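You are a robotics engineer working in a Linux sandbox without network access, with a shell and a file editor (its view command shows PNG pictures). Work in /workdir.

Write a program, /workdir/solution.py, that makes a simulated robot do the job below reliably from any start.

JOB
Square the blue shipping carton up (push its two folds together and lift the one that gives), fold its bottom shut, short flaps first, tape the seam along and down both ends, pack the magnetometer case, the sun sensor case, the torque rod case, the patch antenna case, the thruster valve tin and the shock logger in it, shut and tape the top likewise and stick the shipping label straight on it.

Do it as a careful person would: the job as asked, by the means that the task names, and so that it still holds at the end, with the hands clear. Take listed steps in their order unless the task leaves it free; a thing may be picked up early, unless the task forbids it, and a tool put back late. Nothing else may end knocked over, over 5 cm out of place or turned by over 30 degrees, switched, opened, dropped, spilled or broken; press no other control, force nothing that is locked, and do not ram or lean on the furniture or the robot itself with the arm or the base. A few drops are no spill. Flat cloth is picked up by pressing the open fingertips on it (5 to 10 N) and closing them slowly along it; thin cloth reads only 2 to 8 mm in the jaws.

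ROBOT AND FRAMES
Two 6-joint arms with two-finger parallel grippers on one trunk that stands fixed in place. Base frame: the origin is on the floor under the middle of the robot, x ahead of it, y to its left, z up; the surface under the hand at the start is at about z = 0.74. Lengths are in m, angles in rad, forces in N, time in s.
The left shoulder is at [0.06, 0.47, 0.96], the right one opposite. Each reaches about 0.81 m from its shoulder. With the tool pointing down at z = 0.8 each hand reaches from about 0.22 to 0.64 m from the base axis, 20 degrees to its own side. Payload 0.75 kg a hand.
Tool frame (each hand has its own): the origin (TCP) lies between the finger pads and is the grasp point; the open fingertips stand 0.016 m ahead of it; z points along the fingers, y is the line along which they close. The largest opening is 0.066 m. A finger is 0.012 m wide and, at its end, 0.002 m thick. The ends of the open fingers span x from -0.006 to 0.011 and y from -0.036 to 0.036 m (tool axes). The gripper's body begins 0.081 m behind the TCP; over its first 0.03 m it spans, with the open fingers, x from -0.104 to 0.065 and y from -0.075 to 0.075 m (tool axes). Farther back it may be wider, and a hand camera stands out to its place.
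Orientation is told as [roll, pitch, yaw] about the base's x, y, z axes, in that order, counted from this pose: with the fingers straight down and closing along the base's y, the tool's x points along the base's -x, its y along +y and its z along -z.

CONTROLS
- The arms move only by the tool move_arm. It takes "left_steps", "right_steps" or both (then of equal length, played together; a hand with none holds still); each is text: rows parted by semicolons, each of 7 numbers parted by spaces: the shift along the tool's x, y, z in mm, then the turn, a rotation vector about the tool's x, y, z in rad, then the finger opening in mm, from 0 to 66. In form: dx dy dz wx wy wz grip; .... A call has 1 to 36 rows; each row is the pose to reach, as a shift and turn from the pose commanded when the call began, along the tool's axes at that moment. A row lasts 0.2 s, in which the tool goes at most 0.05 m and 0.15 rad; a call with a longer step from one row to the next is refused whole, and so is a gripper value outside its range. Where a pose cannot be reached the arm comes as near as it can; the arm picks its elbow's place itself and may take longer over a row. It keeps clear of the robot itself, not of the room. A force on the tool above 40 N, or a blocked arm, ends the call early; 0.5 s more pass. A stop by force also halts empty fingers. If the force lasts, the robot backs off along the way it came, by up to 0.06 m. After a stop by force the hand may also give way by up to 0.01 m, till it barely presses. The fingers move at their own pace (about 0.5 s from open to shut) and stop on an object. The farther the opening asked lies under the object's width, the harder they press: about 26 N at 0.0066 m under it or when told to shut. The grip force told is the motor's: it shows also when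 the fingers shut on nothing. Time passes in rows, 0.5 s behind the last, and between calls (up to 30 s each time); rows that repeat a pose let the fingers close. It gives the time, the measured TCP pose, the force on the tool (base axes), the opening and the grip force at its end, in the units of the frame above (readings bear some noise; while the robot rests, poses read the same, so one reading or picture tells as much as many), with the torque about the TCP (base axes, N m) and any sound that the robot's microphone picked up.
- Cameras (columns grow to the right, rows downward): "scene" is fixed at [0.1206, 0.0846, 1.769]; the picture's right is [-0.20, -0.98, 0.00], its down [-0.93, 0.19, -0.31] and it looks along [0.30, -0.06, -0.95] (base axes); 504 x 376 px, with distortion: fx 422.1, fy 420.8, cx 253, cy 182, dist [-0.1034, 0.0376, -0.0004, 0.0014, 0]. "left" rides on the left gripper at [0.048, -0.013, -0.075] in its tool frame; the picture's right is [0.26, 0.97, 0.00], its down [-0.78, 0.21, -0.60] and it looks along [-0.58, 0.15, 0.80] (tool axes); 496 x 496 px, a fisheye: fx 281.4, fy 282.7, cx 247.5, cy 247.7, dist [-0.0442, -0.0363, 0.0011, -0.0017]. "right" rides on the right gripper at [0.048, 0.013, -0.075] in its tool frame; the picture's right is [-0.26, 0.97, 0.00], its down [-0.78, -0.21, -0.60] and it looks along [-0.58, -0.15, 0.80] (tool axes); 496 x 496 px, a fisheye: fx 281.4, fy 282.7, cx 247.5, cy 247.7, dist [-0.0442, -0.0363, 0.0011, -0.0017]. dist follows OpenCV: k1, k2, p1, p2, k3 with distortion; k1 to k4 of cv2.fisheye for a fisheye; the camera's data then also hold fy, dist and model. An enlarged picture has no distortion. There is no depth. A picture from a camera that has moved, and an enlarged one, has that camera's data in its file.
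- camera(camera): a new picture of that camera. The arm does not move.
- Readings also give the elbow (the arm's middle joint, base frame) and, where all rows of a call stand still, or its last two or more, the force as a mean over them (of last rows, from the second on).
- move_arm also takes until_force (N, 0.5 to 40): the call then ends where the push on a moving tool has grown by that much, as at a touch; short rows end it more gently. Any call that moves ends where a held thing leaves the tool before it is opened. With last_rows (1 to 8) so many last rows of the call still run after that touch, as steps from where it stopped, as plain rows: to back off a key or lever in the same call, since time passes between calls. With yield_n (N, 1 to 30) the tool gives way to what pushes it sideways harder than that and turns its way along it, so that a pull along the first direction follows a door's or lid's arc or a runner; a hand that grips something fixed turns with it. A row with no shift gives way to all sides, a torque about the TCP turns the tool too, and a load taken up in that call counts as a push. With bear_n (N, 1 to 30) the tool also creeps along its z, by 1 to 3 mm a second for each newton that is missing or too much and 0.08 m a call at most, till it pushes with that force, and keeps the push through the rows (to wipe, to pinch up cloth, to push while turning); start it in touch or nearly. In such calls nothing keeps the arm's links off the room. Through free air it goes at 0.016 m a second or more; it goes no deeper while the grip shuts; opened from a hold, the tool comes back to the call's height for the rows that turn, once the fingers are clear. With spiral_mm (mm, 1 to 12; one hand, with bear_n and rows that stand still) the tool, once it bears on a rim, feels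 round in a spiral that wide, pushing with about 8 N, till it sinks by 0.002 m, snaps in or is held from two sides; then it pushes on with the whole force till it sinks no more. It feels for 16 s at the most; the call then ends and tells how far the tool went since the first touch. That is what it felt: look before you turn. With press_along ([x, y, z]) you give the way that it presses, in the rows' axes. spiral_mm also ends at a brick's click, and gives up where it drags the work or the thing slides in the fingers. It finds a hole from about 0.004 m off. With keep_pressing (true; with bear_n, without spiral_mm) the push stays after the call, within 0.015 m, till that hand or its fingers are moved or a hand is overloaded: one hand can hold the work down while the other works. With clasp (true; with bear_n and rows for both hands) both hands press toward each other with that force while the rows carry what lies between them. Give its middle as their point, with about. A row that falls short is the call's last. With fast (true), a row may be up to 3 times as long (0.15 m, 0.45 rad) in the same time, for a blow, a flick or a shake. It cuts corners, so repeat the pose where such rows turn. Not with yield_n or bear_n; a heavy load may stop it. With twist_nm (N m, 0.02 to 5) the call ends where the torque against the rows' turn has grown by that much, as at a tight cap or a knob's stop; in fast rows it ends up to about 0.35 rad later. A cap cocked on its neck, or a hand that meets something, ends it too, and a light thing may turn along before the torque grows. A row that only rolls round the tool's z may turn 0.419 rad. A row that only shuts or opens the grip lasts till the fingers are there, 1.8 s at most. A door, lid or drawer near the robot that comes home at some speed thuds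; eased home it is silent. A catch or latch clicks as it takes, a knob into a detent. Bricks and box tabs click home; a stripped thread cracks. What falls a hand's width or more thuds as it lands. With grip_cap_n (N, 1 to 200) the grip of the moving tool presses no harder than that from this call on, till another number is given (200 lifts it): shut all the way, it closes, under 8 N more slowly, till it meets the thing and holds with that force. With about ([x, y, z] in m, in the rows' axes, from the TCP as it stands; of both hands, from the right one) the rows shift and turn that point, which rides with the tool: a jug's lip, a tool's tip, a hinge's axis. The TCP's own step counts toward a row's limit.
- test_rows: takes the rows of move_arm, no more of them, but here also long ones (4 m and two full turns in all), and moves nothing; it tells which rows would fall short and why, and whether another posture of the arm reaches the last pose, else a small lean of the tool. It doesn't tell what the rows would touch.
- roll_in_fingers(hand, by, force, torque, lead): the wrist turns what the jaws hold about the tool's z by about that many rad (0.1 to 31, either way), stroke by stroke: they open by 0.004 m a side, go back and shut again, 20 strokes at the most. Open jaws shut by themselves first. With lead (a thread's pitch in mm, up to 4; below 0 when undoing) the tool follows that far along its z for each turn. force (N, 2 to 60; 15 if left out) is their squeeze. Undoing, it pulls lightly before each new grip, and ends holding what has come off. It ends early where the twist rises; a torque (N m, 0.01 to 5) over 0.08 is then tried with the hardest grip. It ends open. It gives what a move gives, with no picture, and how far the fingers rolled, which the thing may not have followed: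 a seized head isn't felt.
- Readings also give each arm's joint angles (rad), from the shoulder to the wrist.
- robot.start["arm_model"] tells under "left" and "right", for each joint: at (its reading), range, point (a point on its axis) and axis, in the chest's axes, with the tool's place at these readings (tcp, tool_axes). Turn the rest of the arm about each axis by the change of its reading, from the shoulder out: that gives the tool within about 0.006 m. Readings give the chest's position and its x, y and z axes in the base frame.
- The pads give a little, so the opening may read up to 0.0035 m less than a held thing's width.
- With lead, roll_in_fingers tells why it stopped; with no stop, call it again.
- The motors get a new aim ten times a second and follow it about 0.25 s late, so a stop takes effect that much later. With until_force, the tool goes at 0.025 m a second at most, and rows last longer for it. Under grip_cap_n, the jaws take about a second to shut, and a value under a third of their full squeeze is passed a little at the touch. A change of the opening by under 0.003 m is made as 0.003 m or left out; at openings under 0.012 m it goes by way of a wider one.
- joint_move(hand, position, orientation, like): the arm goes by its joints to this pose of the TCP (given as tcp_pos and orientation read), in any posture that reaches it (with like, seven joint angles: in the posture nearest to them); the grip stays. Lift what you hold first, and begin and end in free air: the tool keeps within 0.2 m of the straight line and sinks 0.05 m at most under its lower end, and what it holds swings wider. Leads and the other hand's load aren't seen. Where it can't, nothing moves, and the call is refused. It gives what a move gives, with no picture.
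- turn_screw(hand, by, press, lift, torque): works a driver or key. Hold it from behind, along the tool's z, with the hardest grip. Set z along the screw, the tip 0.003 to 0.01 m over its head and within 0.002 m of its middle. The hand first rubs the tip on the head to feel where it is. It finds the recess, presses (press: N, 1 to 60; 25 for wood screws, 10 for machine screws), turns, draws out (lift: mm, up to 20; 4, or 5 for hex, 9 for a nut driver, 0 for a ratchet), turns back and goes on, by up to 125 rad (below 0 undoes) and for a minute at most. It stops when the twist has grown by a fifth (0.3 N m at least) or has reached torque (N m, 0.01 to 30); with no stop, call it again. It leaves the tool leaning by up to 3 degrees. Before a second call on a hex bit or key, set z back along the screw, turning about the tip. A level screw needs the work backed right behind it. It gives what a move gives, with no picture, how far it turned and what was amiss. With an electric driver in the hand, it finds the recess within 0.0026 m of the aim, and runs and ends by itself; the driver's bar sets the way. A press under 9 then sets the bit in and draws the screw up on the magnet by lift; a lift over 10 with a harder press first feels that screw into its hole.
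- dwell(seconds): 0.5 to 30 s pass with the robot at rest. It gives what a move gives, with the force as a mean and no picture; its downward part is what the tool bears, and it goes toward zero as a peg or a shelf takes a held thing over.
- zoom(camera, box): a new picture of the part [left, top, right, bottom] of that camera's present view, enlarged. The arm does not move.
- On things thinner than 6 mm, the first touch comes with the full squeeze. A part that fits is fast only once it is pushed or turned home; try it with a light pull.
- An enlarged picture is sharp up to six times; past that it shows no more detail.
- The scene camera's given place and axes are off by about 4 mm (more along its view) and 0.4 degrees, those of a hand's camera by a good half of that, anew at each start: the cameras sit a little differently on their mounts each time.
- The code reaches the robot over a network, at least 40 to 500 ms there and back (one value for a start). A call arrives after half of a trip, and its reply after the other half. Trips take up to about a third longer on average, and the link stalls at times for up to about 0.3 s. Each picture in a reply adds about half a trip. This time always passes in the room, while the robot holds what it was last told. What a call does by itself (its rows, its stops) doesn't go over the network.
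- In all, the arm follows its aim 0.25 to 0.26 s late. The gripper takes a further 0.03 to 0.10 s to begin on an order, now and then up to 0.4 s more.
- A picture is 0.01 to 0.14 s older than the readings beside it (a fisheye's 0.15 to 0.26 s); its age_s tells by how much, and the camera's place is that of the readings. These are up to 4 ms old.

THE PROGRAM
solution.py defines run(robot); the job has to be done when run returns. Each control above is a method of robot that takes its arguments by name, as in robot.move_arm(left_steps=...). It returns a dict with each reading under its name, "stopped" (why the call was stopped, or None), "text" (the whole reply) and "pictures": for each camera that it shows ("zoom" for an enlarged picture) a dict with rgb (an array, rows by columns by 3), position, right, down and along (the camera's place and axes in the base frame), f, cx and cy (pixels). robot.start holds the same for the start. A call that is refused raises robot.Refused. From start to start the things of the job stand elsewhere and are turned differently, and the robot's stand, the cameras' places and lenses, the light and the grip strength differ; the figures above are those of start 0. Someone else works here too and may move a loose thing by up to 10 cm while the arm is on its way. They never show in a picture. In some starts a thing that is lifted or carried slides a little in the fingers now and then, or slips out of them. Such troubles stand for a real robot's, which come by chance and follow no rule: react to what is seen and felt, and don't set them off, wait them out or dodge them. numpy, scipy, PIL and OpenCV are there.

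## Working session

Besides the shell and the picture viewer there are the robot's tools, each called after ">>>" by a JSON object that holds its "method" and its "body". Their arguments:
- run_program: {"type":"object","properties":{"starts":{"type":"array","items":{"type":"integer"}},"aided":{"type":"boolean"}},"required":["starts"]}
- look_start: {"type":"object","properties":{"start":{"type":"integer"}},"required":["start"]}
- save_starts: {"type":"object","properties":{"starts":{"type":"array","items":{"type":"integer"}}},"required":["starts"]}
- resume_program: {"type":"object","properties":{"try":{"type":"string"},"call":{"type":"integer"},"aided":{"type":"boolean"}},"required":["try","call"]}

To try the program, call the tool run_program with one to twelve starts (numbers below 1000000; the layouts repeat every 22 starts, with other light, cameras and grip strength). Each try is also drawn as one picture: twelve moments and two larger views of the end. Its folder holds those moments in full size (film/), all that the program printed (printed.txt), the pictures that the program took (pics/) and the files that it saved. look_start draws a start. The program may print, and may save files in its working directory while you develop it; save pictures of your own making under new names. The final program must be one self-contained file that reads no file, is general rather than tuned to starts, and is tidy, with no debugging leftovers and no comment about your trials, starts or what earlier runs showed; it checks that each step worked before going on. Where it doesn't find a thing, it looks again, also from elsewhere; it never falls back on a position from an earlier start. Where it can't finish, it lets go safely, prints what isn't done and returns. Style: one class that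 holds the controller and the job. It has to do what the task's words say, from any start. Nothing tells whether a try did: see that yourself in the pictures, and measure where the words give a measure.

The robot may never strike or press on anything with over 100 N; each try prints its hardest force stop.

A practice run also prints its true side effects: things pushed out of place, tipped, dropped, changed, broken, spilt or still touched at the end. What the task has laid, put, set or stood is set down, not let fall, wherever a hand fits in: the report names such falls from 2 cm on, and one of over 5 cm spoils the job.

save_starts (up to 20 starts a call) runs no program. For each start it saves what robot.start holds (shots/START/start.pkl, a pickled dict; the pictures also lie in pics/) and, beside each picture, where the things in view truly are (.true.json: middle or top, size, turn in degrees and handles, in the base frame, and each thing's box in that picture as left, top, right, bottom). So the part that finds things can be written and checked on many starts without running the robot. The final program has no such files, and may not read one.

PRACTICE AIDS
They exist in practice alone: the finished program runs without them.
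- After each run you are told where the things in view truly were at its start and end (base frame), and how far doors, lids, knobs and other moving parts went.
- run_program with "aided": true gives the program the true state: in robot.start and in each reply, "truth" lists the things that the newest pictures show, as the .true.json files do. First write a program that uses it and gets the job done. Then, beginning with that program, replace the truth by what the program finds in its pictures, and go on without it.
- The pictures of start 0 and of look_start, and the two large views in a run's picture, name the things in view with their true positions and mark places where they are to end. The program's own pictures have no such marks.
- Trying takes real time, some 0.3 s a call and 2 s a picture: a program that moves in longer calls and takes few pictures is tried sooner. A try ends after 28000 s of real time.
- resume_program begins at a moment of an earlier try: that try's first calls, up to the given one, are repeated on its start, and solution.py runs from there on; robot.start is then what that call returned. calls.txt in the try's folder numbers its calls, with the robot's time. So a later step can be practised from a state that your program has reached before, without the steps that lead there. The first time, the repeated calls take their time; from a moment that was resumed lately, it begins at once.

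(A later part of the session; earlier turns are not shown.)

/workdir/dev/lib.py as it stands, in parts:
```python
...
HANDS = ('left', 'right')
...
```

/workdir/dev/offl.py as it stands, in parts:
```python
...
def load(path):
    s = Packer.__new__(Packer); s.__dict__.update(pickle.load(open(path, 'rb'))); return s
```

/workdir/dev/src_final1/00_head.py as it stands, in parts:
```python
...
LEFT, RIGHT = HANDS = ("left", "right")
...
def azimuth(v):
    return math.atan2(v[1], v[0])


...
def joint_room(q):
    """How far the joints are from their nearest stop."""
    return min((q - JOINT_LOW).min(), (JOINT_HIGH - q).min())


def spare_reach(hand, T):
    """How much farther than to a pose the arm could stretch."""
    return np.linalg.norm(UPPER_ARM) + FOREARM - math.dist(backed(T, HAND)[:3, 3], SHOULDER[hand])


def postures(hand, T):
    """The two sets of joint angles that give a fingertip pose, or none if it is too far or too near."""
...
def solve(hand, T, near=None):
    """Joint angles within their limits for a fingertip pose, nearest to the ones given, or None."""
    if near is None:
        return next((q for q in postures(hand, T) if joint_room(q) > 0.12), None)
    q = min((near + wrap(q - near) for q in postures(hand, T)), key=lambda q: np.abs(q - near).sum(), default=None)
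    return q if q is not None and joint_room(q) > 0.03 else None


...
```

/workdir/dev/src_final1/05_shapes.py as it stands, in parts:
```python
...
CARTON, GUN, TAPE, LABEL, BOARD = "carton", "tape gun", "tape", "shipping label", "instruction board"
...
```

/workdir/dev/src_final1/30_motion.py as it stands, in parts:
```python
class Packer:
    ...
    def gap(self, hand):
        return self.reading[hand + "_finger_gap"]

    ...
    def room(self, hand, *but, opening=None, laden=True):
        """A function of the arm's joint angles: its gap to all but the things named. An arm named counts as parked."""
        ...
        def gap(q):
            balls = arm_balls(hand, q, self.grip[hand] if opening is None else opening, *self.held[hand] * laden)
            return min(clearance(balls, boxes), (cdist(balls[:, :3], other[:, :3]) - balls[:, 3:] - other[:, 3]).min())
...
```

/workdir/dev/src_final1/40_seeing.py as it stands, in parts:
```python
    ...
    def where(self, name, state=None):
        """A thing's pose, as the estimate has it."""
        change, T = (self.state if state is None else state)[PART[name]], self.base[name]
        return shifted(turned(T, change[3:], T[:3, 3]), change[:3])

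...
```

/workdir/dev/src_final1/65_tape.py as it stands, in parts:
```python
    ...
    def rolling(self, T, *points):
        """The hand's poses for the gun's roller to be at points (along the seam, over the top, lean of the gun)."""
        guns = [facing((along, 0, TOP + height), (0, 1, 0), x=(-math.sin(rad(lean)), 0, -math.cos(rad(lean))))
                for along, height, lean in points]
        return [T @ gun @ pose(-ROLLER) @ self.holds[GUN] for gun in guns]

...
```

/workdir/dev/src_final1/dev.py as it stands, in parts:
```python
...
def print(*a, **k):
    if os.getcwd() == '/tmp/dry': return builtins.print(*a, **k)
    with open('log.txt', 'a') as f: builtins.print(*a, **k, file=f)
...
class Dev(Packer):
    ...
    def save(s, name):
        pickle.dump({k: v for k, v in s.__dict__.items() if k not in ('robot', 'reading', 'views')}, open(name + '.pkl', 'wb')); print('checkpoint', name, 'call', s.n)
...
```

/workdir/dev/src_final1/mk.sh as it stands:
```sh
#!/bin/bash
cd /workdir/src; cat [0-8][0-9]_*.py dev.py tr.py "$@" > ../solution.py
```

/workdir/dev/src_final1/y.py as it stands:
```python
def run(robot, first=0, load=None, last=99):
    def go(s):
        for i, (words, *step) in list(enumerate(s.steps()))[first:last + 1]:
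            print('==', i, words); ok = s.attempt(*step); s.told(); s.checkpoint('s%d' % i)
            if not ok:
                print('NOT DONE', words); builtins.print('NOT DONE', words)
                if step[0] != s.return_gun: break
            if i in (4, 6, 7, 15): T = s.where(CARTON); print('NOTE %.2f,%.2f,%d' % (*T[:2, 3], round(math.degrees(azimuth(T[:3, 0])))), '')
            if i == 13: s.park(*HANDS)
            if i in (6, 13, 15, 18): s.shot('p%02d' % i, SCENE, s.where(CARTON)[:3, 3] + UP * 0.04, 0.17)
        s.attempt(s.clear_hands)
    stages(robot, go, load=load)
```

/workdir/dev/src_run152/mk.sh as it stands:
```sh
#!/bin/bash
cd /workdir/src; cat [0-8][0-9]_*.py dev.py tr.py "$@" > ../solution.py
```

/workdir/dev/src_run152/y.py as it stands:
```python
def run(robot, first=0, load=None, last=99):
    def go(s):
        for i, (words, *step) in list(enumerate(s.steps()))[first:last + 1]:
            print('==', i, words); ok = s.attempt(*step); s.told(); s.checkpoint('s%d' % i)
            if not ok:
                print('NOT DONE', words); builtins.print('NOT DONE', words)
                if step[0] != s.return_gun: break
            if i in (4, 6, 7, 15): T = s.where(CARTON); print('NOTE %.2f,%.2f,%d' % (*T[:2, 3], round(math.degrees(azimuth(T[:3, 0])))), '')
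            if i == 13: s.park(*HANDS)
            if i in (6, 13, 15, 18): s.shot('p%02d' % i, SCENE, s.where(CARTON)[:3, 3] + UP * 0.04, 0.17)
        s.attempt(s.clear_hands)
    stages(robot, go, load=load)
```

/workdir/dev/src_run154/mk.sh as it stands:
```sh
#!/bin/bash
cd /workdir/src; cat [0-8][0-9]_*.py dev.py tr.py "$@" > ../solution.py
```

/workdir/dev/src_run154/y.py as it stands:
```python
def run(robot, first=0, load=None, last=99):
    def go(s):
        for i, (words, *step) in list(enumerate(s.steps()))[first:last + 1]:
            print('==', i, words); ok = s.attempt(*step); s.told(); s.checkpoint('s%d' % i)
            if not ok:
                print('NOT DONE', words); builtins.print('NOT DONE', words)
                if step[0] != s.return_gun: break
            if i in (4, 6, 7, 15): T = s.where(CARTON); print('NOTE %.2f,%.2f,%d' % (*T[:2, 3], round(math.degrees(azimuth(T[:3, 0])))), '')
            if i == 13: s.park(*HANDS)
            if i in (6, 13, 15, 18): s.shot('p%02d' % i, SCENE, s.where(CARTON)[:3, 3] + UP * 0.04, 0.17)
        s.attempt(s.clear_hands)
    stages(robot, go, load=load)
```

View /tmp/a.png

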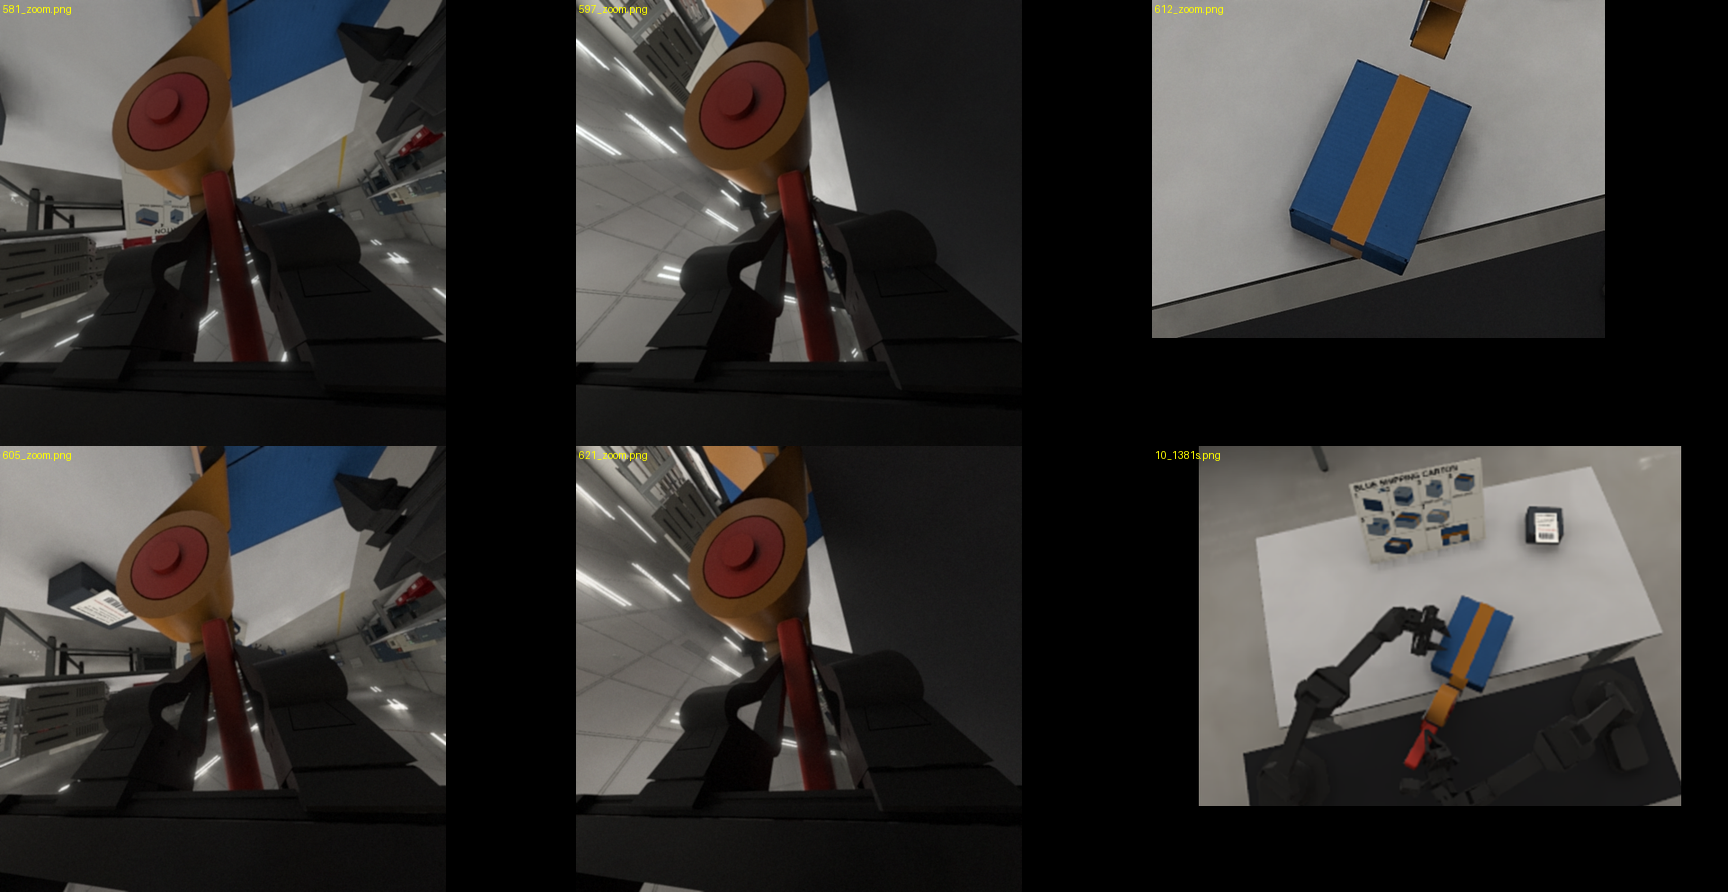

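```bash
cd /workdir; cat > dev/rips.py <<'EOF'
import glob,re,sys,collections
cnt=collections.Counter(); odd=[]
for f in sorted(glob.glob('/workdir/runs/1[45]*_start*/log.txt')):
    L=open(f).read().split('\n'); step=None; prev=None
    for i,l in enumerate(L):
        if l.startswith('== '): step=l.split()[1]
        m=re.match(r'\[(\d+)\] t=\d+ mv .*\| r \[\s*(\S+)\s+(\S+)\s+(\S+)\s*\] e\[(.*?)\] F\[(.*?)\] g([\d.]+)',l)
        if not m: continue
        p=[float(m.group(k).rstrip(']')) for k in (2,3,4)]
        if step in('5','14') and prev and abs(float(m.group(7))-22)<3 and abs(p[0]-prev[0])<0.012 and abs(p[1]-prev[1])<0.012 and 0.03<abs(p[2]-prev[2])<0.056:
            h=re.match(r'\s+<%s (.*)>'%m.group(1),L[i-1]); h=h.group(1) if h else ''
            side='L' if p[2]<prev[2] and p[0]<0.3 else 'R' if p[2]>prev[2] and p[0]>0.45 else None
            if side and (h or side=='L'):
                cnt[side,h]+=1
                if h.count('rip')<2: odd.append((f.split('/')[-2],step,side,m.group(1),h,m.group(5),m.group(7)))
        prev=p
for k,v in sorted(cnt.items()): print(k,v)
for o in odd: print(*o)
EOF
python3 dev/rips.py | cut -c1-100 | head -90
```

```text
('L', '') 4
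('L', 'rip') 27
('L', 'rip, rip') 41
('L', 'rip, rip, snap, rip') 27
('L', 'rip, snap, rip') 33
('L', 'snap, rip') 5
('R', 'rip') 51
('R', 'rip, rip') 30
('R', 'rip, rip, rip') 1
('R', 'rip, snap, rip') 1
('R', 'rip, snap, rip, rip') 8
('R', 'rip, snap, rip, snap, rip') 1
('R', 'rip, snap, rip, snap, rip, rip') 2
('R', 'snap, rip') 6
('R', 'snap, rip, rip') 31
('R', 'snap, rip, snap, rip, rip') 7
('R', 'snap, rip, snap, rip, snap, rip, rip') 1
141_start1029 5 R 221 rip  6 -9 -2 22.3
141_start1029 5 L 249 rip -10   3  -2 22.1
141_start1029 14 R 546 snap, rip  5 -8 -2 22.1
141_start1034 5 R 202 rip  5 -8  0 22.4
141_start1034 14 R 558 snap, rip  6 -7 -1 22.2
141_start1038 5 R 184 rip  7 -9 -1 21.9
141_start1047 5 R 247 rip  4 -9 -3 21.8
141_start1061 5 R 182 rip  3 -8  0 22.8
141_start1061 5 L 208 rip -10   3  -1 22.4
141_start1061 14 R 509 rip  4 -6  2 22.0
141_start1061 14 L 538 snap, rip -6  4  6 23.2
141_start1099 5 L 269 rip -12   4   0 21.8
141_start138 5 R 446 rip  4 -9 -3 22.0
142_start1064 5 R 241 rip  4 -8 -1 21.9
142_start1064 5 L 265 rip -11   3  -2 21.9
142_start144 5 R 181 rip  6 -9 -2 21.8
142_start144 14 R 487 snap, rip  6 -8 -1 22.0
142_start145 5 R 222 rip  6 -9 -3 22.1
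142_start146 5 R 198 rip  7 -8 -3 22.0
142_start146 14 R 497 snap, rip  6 -7 -1 21.7
142_start147 5 R 194 rip  6 -6 -3 22.3
142_start147 5 L 220  -5  2 -2 22.9
142_start147 14 L 530 snap, rip -6  3  5 23.5
142_start148 5 R 236 rip  5 -9 -1 22.1
142_start149 5 R 214 rip  4 -9 -2 22.0
142_start150 5 R 219 rip   5 -11  -3 21.8
142_start151 5 R 173 rip   6 -10  -3 21.8
142_start152 5 R 215 rip  5 -8 -1 22.0
142_start152 5 L 245 rip -11   3  -1 22.6
142_start153 5 R 214 rip  4 -9 -2 22.8
142_start153 5 L 243 rip -10   3  -2 22.3
142_start153 14 R 530 snap, rip  5 -7 -1 22.1
144_start155 5 L 243 rip -10   3  -2 21.9
144_start156 5 R 175 rip  4 -7  0 22.9
144_start156 5 L 203  -7  1 -1 23.2
144_start156 14 L 498 snap, rip -7  3  5 23.2
144_start158 5 R 181 rip  6 -9 -2 21.8
144_start158 5 L 210 rip -11   2  -2 22.1
144_start159 5 R 185 rip  5 -9 -1 22.1
144_start159 5 L 211 rip -10   2  -1 22.1
144_start160 5 L 209 rip -10   4  -1 21.8
144_start162 5 R 211 rip   5 -10  -1 22.0
144_start162 5 L 237 rip -12   4  -1 22.0
144_start163 5 R 222 rip   5 -10  -1 22.0
144_start164 5 R 238 rip  4 -9 -1 21.8
144_start165 5 L 221 rip -9  2 -2 22.0
144_start166 5 R 186 rip  6 -9 -2 21.8
147_start167 5 R 297 rip  5 -8  0 22.6
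147_start170 5 R 213 rip  5 -9  0 22.1
147_start172 5 R 194 rip  4 -8 -3 22.4
147_start172 14 R 554 snap, rip  6 -8 -2 22.4
147_start173 5 R 205 rip  6 -8 -3 22.3
147_start173 5 L 235 rip -8  1 -1 22.7
147_start173 14 R 610 rip  3 -5 -2 22.0
147_start175 5 R 216 rip  4 -8 -1 22.4
147_start175 5 L 245 rip -10   3   0 23.1
147_start175 14 L 583 snap, rip -6  3  6 23.5
147_start176 5 R 194 rip  4 -7 -1 22.6
147_start176 5 L 221 rip -9  3 -2 21.8
147_start183 5 R 191 rip  6 -9 -2 22.0
152_start178 5 L 204 rip -10   2  -1 21.8
152_start179 5 L 239 rip -10   4  -1 21.6
152_start180 5 R 220 rip  6 -7 -1 21.8
152_start180 5 L 246  -9  1 -4 21.8
152_start181 5 R 177 rip  5 -9  0 21.9
152_start185 5 R 204 rip   5 -11   0 22.1
152_start186 5 R 238 rip  6 -9 -1 21.8
152_start188 5 L 212 rip -11   2  -2 22.0
152_start227 5 R 200 rip  6 -7 -2 23.0
152_start227 5 L 231 rip -7  2 -1 23.1
152_start227 14 R 597 rip  5 -5  2 22.8
153_start155 5 L 323 rip -11   3  -2 21.6
153_start180 5 R 188 rip   5 -10  -1 21.8
```

```bash
cd /workdir; cat > dev/endwall2.py <<'EOF'
import sys, glob
import numpy as np
from PIL import Image, ImageDraw
fs=[f for a in sys.argv[1:] for f in sorted(glob.glob('/workdir/runs/'+a))]
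C=10; S=(160,112)
W=Image.new('RGB',(S[0]*C,S[1]*((len(fs)+C-1)//C)))
for j,f in enumerate(fs):
    im=Image.open(f).convert('RGB')
    a=np.asarray(im).astype(int); tape=(a[...,0]>a[...,2]*1.7+10)&(a[...,1]>a[...,0]*0.55)
    ys,xs=np.nonzero(tape[150:]); ys=ys+150
    if len(ys)<10: continue
    y1=np.percentile(ys,99); x=xs[ys>y1-25].mean()
    im=im.crop((int(x-70),int(y1-60),int(x+70),int(y1+38))).resize(S,Image.LANCZOS)
    im=Image.fromarray((255*(np.asarray(im)/255)**0.7).astype('uint8'))
    ImageDraw.Draw(im).text((2,2),f.split('/')[-2].replace('start',''),fill=(255,255,0)); W.paste(im,((j%C)*S[0],(j//C)*S[1]))
W.save('/tmp/a.png'); print(len(fs))
EOF
python3 dev/endwall2.py '14[1247]_start*/p15.png' '15[24]_start*/p15.png'
```

```text
62
```

View /tmp/a.png

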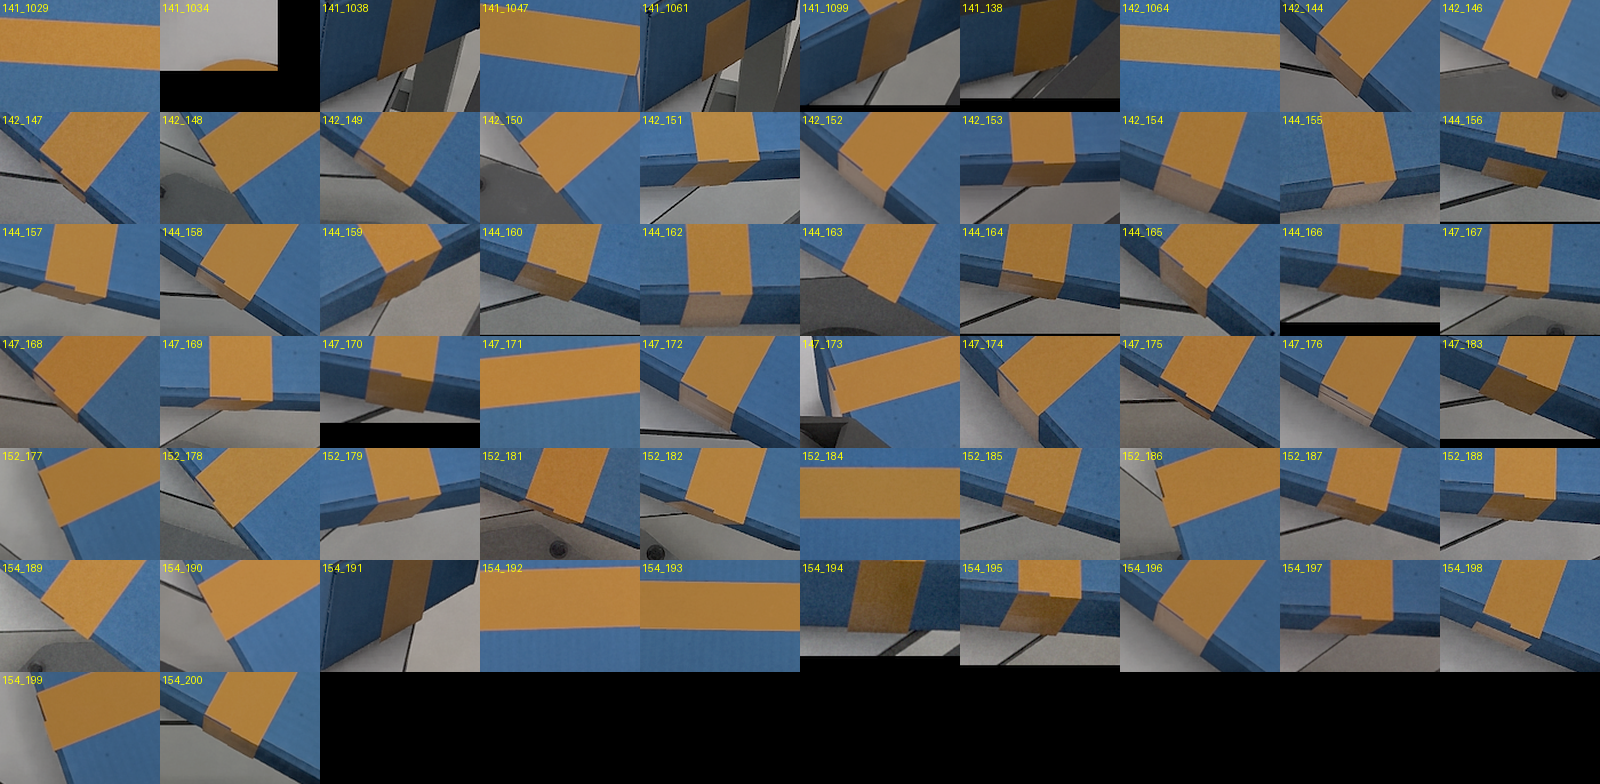

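```bash
cd /workdir; show(){ sed -n "/^== $2 /,/^== $(($2+1)) /p" runs/$1/log.txt | sed 's/| l [^|]*//' | grep -v "LIKE\|easiest\|truth\|checkp\|^==" | tail -${3:-21} | head -${4:-15} | cut -c1-110; echo; }; for r in 144_start156 154_start198 147_start175; do echo $r; show $r 14; done; echo good; show 154_start194 14; echo bottom; show 144_start156 5 24 18
```

```text
144_start156
      <484 rip, rip, rip, rip, rip>
      <485 rip>
[486] t=1201 mv | r [0.107 0.045 1.017] e[-3  1  0] F[ 2 -6 -5] g21.7/22
[487] t=1206 mv | r [0.079 0.06  0.944] e[-2  1 -1] F[ 4 -7 -4] g21.7/22
  [489] fit tape right 0.58 [0.116 0.028 0.939] -32.7  [-0.9 -0.2  0.3 -0.3  1.7  0.8]
[490] t=1209 mv | r [0.086 0.057 0.943] e[-2  0 -2] F[-2  6 -7] g21.7/22
[491] t=1210 mv | r [0.099 0.05  0.943] e[-2  0 -2] F[-2  6 -7] g21.7/21
[492] t=1211 mv | r [0.102 0.048 0.943] e[-2  0 -2] F[-3  7 -7] g21.7/22
[493] t=1212 mv | r [0.103 0.047 0.944] e[-3  0 -2] F[-4  8 -7] g21.7/22
[494] t=1213 mv | r [0.104 0.047 0.943] e[-4  1 -2] F[-4  7 -6] g21.7/22
[495] t=1214 mv | r [0.105 0.046 0.944] e[-6  1 -2] F[-5  7 -7] g22.0/22
[496] t=1215 mv | r [0.107 0.045 0.945] e[-7  2  0] F[-6  8 -7] g22.0/22
[497] t=1216 mv | r [0.109 0.043 0.944] e[-7  2 -1] F[-4  7 -7] g22.3/22
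      <498 snap, rip>
[498] t=1220 mv | r [0.113 0.043 0.907] e[-7  3  5] F[-4  1  5] g23.2/22

154_start198
      <516 rip>
[517] t=1268 mv | r [0.129 0.045 1.014] e[-2  0 -1] F[ 3 -8 -4] g21.7/23
[518] t=1272 mv | r [0.104 0.065 0.94 ] e[-2  0 -2] F[ 3 -9 -3] g21.7/23
  [520] fit tape right 0.67 [0.134 0.028 0.937] -41.1  [-0.1  0.4 -0.6  1.1  1.9  1.8]
[521] t=1276 mv | r [0.11  0.061 0.94 ] e[-1 -1 -4] F[-3  9 -6] g21.7/22
[522] t=1277 mv | r [0.121 0.052 0.941] e[-1 -1 -3] F[-4  8 -6] g21.7/22
[523] t=1278 mv | r [0.124 0.05  0.941] e[-1 -1 -4] F[-3  8 -7] g21.7/22
[524] t=1279 mv | r [0.126 0.049 0.941] e[-1 -1 -4] F[-4  9 -6] g21.7/22
[525] t=1280 mv | r [0.126 0.047 0.941] e[-3  0 -4] F[-5  9 -7] g21.7/23
[526] t=1281 mv | r [0.127 0.046 0.942] e[-5  0 -2] F[-4  9 -7] g22.0/23
[527] t=1282 mv | r [0.129 0.045 0.942] e[-6  1 -3] F[-5 10 -5] g22.0/23
[528] t=1284 mv | r [0.131 0.044 0.943] e[-6  1 -2] F[-6  9 -6] g22.3/23
[529] t=1287 mv | r [0.135 0.041 0.9  ] e[-4  1 -2] F[-4  3 -2] g22.6/23
      <530 snap, rip>
[530] t=1292 mv | r [0.138 0.039 0.901] e[-4  1  0] F[-5  1  0] g23.2/23

147_start175
      <569 rip, rip, rip, rip>
      <570 rip, rip>
[571] t=1561 mv | r [0.107 0.053 1.018] e[-3  0  0] F[ 2 -7 -5] g21.8/23
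[572] t=1566 mv | r [0.081 0.073 0.944] e[-1  1  0] F[ 3 -8 -2] g21.8/23
  [574] fit tape right 0.79 [0.117 0.039 0.939] -34.8  [ 0.8 -0.2  0.3 -1.9 -1.7  0.3]
[575] t=1570 mv | r [0.086 0.068 0.943] e[-1  0 -3] F[-4  8 -6] g21.8/23
[576] t=1572 mv | r [0.099 0.06  0.943] e[ 0 -1 -2] F[-4  8 -6] g21.8/23
[577] t=1573 mv | r [0.1   0.059 0.943] e[-1  0 -2] F[-5  9 -6] g21.8/23
[578] t=1574 mv | r [0.101 0.058 0.943] e[-3  1 -2] F[-4  9 -7] g21.8/23
[579] t=1575 mv | r [0.102 0.057 0.944] e[-5  1 -2] F[-5 10 -6] g21.8/23
[580] t=1577 mv | r [0.103 0.056 0.944] e[-6  2 -1] F[-6 10 -7] g22.1/23
[581] t=1578 mv | r [0.105 0.054 0.945] e[-6  2  0] F[-5 10 -6] g22.1/23
[582] t=1579 mv | r [0.108 0.053 0.945] e[-7  2  0] F[-6 10 -5] g22.4/23
      <583 snap, rip>
[583] t=1583 mv | r [0.111 0.052 0.908] e[-6  3  6] F[-6  3  3] g23.5/23

good
[582] t=1406 mv | r [0.131 0.042 1.015] e[-1  1  0] F[ 3 -8 -5] g21.8/30
[583] t=1412 mv | r [0.105 0.062 0.943] e[-1  0  0] F[ 2 -8 -4] g21.8/29
  [585] fit tape right 0.65 [0.136 0.027 0.94 ] -42.3  [-0.2  0.2 -0.2  0.8  2.4  1.4]
[586] t=1415 mv | r [0.113 0.059 0.94 ] e[ 0  1 -3] F[-2  9 -7] g21.8/30
[587] t=1417 mv | r [0.124 0.05  0.941] e[-1  0 -3] F[-3  8 -7] g21.8/29
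[588] t=1418 mv | r [0.125 0.049 0.942] e[-2  1 -2] F[-3  9 -7] g21.8/29
[589] t=1419 mv | r [0.125 0.048 0.941] e[-4  1 -2] F[-4 10 -7] g21.8/29
[590] t=1420 mv | r [0.126 0.047 0.942] e[-6  2 -2] F[-6 10 -7] g21.8/30
[591] t=1421 mv | r [0.127 0.046 0.943] e[-7  3  0] F[-6 10 -5] g21.8/30
      <592 rip>
[592] t=1423 mv | r [0.129 0.044 0.943] e[-7  3 -1] F[-6 10 -7] g21.8/30
      <593 rip>
[593] t=1424 mv | r [0.131 0.042 0.943] e[-8  3  0] F[-7 11 -7] g22.2/30
      <594 rip, snap, rip>
[594] t=1427 mv | r [0.135 0.04  0.903] e[-7  3  3] F[-5  1  2] g22.9/30

bottom
[187] t=450 mv | r [ 0.379 -0.114  1.132] e[ 1 -1 15] F[4 2 3] g21.7/21
[188] t=455 mv | r [ 0.378 -0.114  1.132] e[-1 -1 16] F[4 2 2] g21.7/22
[189] t=458 mv | r [ 0.377 -0.114  1.131] e[-1 -1 15] F[3 1 0] g21.7/22
      <190 rip, rip, rip, rip, rip, rip>
      <191 rip>
[192] t=478 mv | r [0.083 0.065 1.1  ] e[-2  1 -1] F[ 4 -7 -7] g21.7/22
[193] t=483 mv | r [0.055 0.081 1.026] e[-1  0 -2] F[ 3 -7 -5] g21.7/21
  [195] fit tape right 0.67 [0.094 0.048 1.021] -32.7  [-0.8 -0.2  0.3 -0.3  1.6  0.6]
[196] t=486 mv | r [0.061 0.079 1.027] e[-2  0 -2] F[-4  9 -5] g21.7/22
[197] t=488 mv | r [0.072 0.071 1.026] e[-2  0 -3] F[-4 10 -5] g21.7/22
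[198] t=489 mv | r [0.073 0.07  1.026] e[-4  0 -3] F[-5 10 -4] g21.7/22
[199] t=490 mv | r [0.074 0.068 1.027] e[-5  0 -2] F[-6  9 -5] g21.7/21
[200] t=491 mv | r [0.076 0.067 1.027] e[-6  0 -2] F[-7 10 -5] g22.0/22
[201] t=492 mv | r [0.077 0.066 1.027] e[-8  1 -2] F[-6  9 -4] g22.0/22
[202] t=493 mv | r [0.079 0.065 1.027] e[-8  1 -2] F[-6  9 -4] g22.3/22
[203] t=497 mv | r [0.083 0.063 0.985] e[-7  1 -1] F[-4  2 -1] g23.2/22
      <204 rip>
[204] t=502 mv | r [0.084 0.062 0.984] e[-9  2 -2] F[-6  3 -3] g23.2/21
```

```bash
cd /workdir/src; ./mk.sh y.py; cat /workdir/dev/offl.py; cat > /tmp/l.py <<'EOF'
exec(open('/workdir/dev/offl.py').read())
import glob
for r in ['144_start156','154_start198','147_start175','154_start194','154_start195','154_start200','154_start190','154_start189','154_start197']:
  for st in ('s5','s14'):
    s=load(f'/workdir/runs/{r}/{st}.pkl'); T=s.where(CARTON); out=[]
    for lean in (66,70,74,78,82):
        P=s.rolling(T,(0.155,-0.005,lean),(0.135,-0.058,lean))
        best=None
        for q in postures(RIGHT,P[0]):
            q2=solve(RIGHT,P[1],q)
            jr=min(joint_room(q),joint_room(q2) if q2 is not None else -1)
            if best is None or jr>best[0]: best=(jr,q,q2)
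        if best is None: out.append(f'{lean}: far {spare_reach(RIGHT,P[0]):.3f}'); continue
        jr,q,q2=best; gap=s.room(RIGHT,*HANDS,CARTON)
        out.append(f"{lean}: j{jr:.2f} r{min(spare_reach(RIGHT,p) for p in P):.3f} g{gap(q2) if q2 is not None else -1:.3f} w{q[4]:.2f}")
    print(r,st,np.round(T[:2,3],2),round(math.degrees(azimuth(T[:3,0]))),' | '.join(out))
print(np.round(q,2))
EOF
python3 /tmp/l.py
```

```text
# offline: load a checkpoint into a Packer with no robot
import sys, pickle, glob, os
_src = ''.join(open(f).read() for f in sorted(glob.glob('/workdir/src/[0-8][0-9]_*.py'))) + open('/workdir/src/dev.py').read()
exec(_src)
import builtins; print = builtins.print
def load(path):
    s = Packer.__new__(Packer); s.__dict__.update(pickle.load(open(path, 'rb'))); return s
144_start156 s5 [ 0.32 -0.08] 150 66: j0.56 r0.072 g0.024 w1.53 | 70: j0.50 r0.069 g0.019 w1.56 | 74: j0.44 r0.065 g0.011 w1.58 | 78: j0.39 r0.062 g0.004 w1.61 | 82: j0.33 r0.059 g-0.001 w1.63
144_start156 s14 [ 0.35 -0.1 ] 151 66: j0.52 r0.124 g-0.004 w1.40 | 70: j0.45 r0.118 g-0.004 w1.45 | 74: j0.38 r0.111 g-0.012 w1.49 | 78: j0.32 r0.104 g-0.012 w1.52 | 82: j0.25 r0.098 g-0.014 w1.56
154_start198 s5 [ 0.35 -0.15] 137 66: j0.51 r0.056 g0.051 w1.65 | 70: j0.45 r0.052 g0.051 w1.68 | 74: j0.39 r0.048 g0.051 w1.71 | 78: j0.33 r0.044 g0.044 w1.73 | 82: j0.27 r0.041 g0.028 w1.75
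154_start198 s14 [ 0.35 -0.13] 142 66: j0.43 r0.090 g-0.004 w1.53 | 70: j0.36 r0.082 g-0.004 w1.57 | 74: j0.29 r0.075 g-0.012 w1.60 | 78: j0.22 r0.068 g-0.012 w1.64 | 82: j0.15 r0.062 g-0.014 w-1.67
147_start175 s5 [ 0.35 -0.15] 137 66: j0.47 r0.046 g0.048 w1.72 | 70: j0.41 r0.042 g0.048 w1.75 | 74: j0.35 r0.038 g0.048 w1.77 | 78: j0.29 r0.034 g0.043 w1.80 | 82: j0.22 r0.031 g0.026 w1.82
147_start175 s14 [ 0.34 -0.1 ] 148 66: j0.45 r0.101 g-0.004 w1.47 | 70: j0.39 r0.094 g-0.004 w1.51 | 74: j0.32 r0.087 g-0.012 w1.54 | 78: j0.25 r0.080 g-0.012 w1.58 | 82: j0.19 r0.074 g-0.014 w-1.61
154_start194 s5 [ 0.35 -0.15] 137 66: j0.50 r0.053 g0.053 w1.68 | 70: j0.44 r0.049 g0.053 w1.71 | 74: j0.38 r0.045 g0.053 w1.73 | 78: j0.32 r0.041 g0.044 w1.76 | 82: j0.26 r0.038 g0.027 w1.78
154_start194 s14 [ 0.35 -0.13] 142 66: j0.45 r0.098 g-0.004 w1.50 | 70: j0.38 r0.090 g-0.004 w1.54 | 74: j0.31 r0.083 g-0.012 w1.57 | 78: j0.25 r0.076 g-0.012 w1.61 | 82: j0.18 r0.069 g-0.014 w-1.64
154_start195 s5 [ 0.33 -0.12] 140 66: j0.45 r0.042 g0.030 w1.68 | 70: j0.39 r0.037 g0.029 w1.71 | 74: j0.33 r0.033 g0.029 w1.74 | 78: j0.27 r0.029 g0.029 w1.76 | 82: j0.21 r0.026 g0.028 w1.78
154_start195 s14 [ 0.35 -0.13] 142 66: j0.43 r0.092 g-0.004 w1.51 | 70: j0.36 r0.084 g-0.004 w1.55 | 74: j0.30 r0.077 g-0.012 w1.59 | 78: j0.23 r0.070 g-0.012 w1.62 | 82: j0.16 r0.063 g-0.014 w-1.65
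154_start200 s5 [ 0.32 -0.11] 148 66: j0.60 r0.082 g0.025 w1.58 | 70: j0.54 r0.078 g0.023 w1.61 | 74: j0.48 r0.075 g0.015 w1.64 | 78: j0.42 r0.071 g0.008 w1.67 | 82: j0.36 r0.068 g0.003 w1.69
154_start200 s14 [ 0.33 -0.1 ] 151 66: j0.45 r0.095 g-0.004 w1.51 | 70: j0.38 r0.088 g-0.004 w1.55 | 74: j0.31 r0.081 g-0.012 w1.58 | 78: j0.25 r0.074 g-0.012 w1.62 | 82: j0.18 r0.068 g-0.012 w1.65
154_start190 s5 [ 0.33 -0.05] 149 66: j0.38 r0.029 g0.026 w1.61 | 70: j0.32 r0.025 g0.021 w1.64 | 74: j0.26 r0.021 g0.013 w1.66 | 78: j0.20 r0.018 g0.006 w1.68 | 82: j0.14 r0.015 g0.001 w1.70
154_start190 s14 [ 0.33 -0.07] 145 66: j0.29 r0.048 g-0.004 w-1.54 | 70: j0.22 r0.041 g-0.004 w1.57 | 74: j0.15 r0.033 g-0.012 w1.61 | 78: j0.07 r0.027 g-0.012 w-1.64 | 82: j-1.00 r0.020 g-1.000 w1.67
154_start189 s5 [ 0.35 -0.14] 137 66: j0.48 r0.048 g0.048 w1.68 | 70: j0.42 r0.044 g0.048 w1.71 | 74: j0.36 r0.040 g0.048 w1.73 | 78: j0.30 r0.036 g0.045 w1.76 | 82: j0.24 r0.033 g0.028 w1.78
154_start189 s14 [ 0.35 -0.13] 143 66: j0.43 r0.088 g-0.004 w1.52 | 70: j0.36 r0.081 g-0.004 w1.56 | 74: j0.29 r0.074 g-0.012 w1.59 | 78: j0.22 r0.067 g-0.012 w1.63 | 82: j0.15 r0.060 g-0.013 w1.66
154_start197 s5 [ 0.35 -0.15] 136 66: j0.48 r0.050 g0.048 w1.69 | 70: j0.43 r0.045 g0.048 w1.72 | 74: j0.37 r0.041 g0.049 w1.75 | 78: j0.30 r0.037 g0.045 w1.77 | 82: j0.24 r0.034 g0.028 w1.79
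154_start197 s14 [ 0.35 -0.13] 143 66: j0.44 r0.092 g-0.004 w1.52 | 70: j0.37 r0.085 g-0.004 w1.56 | 74: j0.30 r0.077 g-0.012 w1.60 | 78: j0.23 r0.071 g-0.012 w1.63 | 82: j0.16 r0.064 g-0.014 w1.66
[ 1.92  0.99  1.13 -1.4   1.66  0.66]
```

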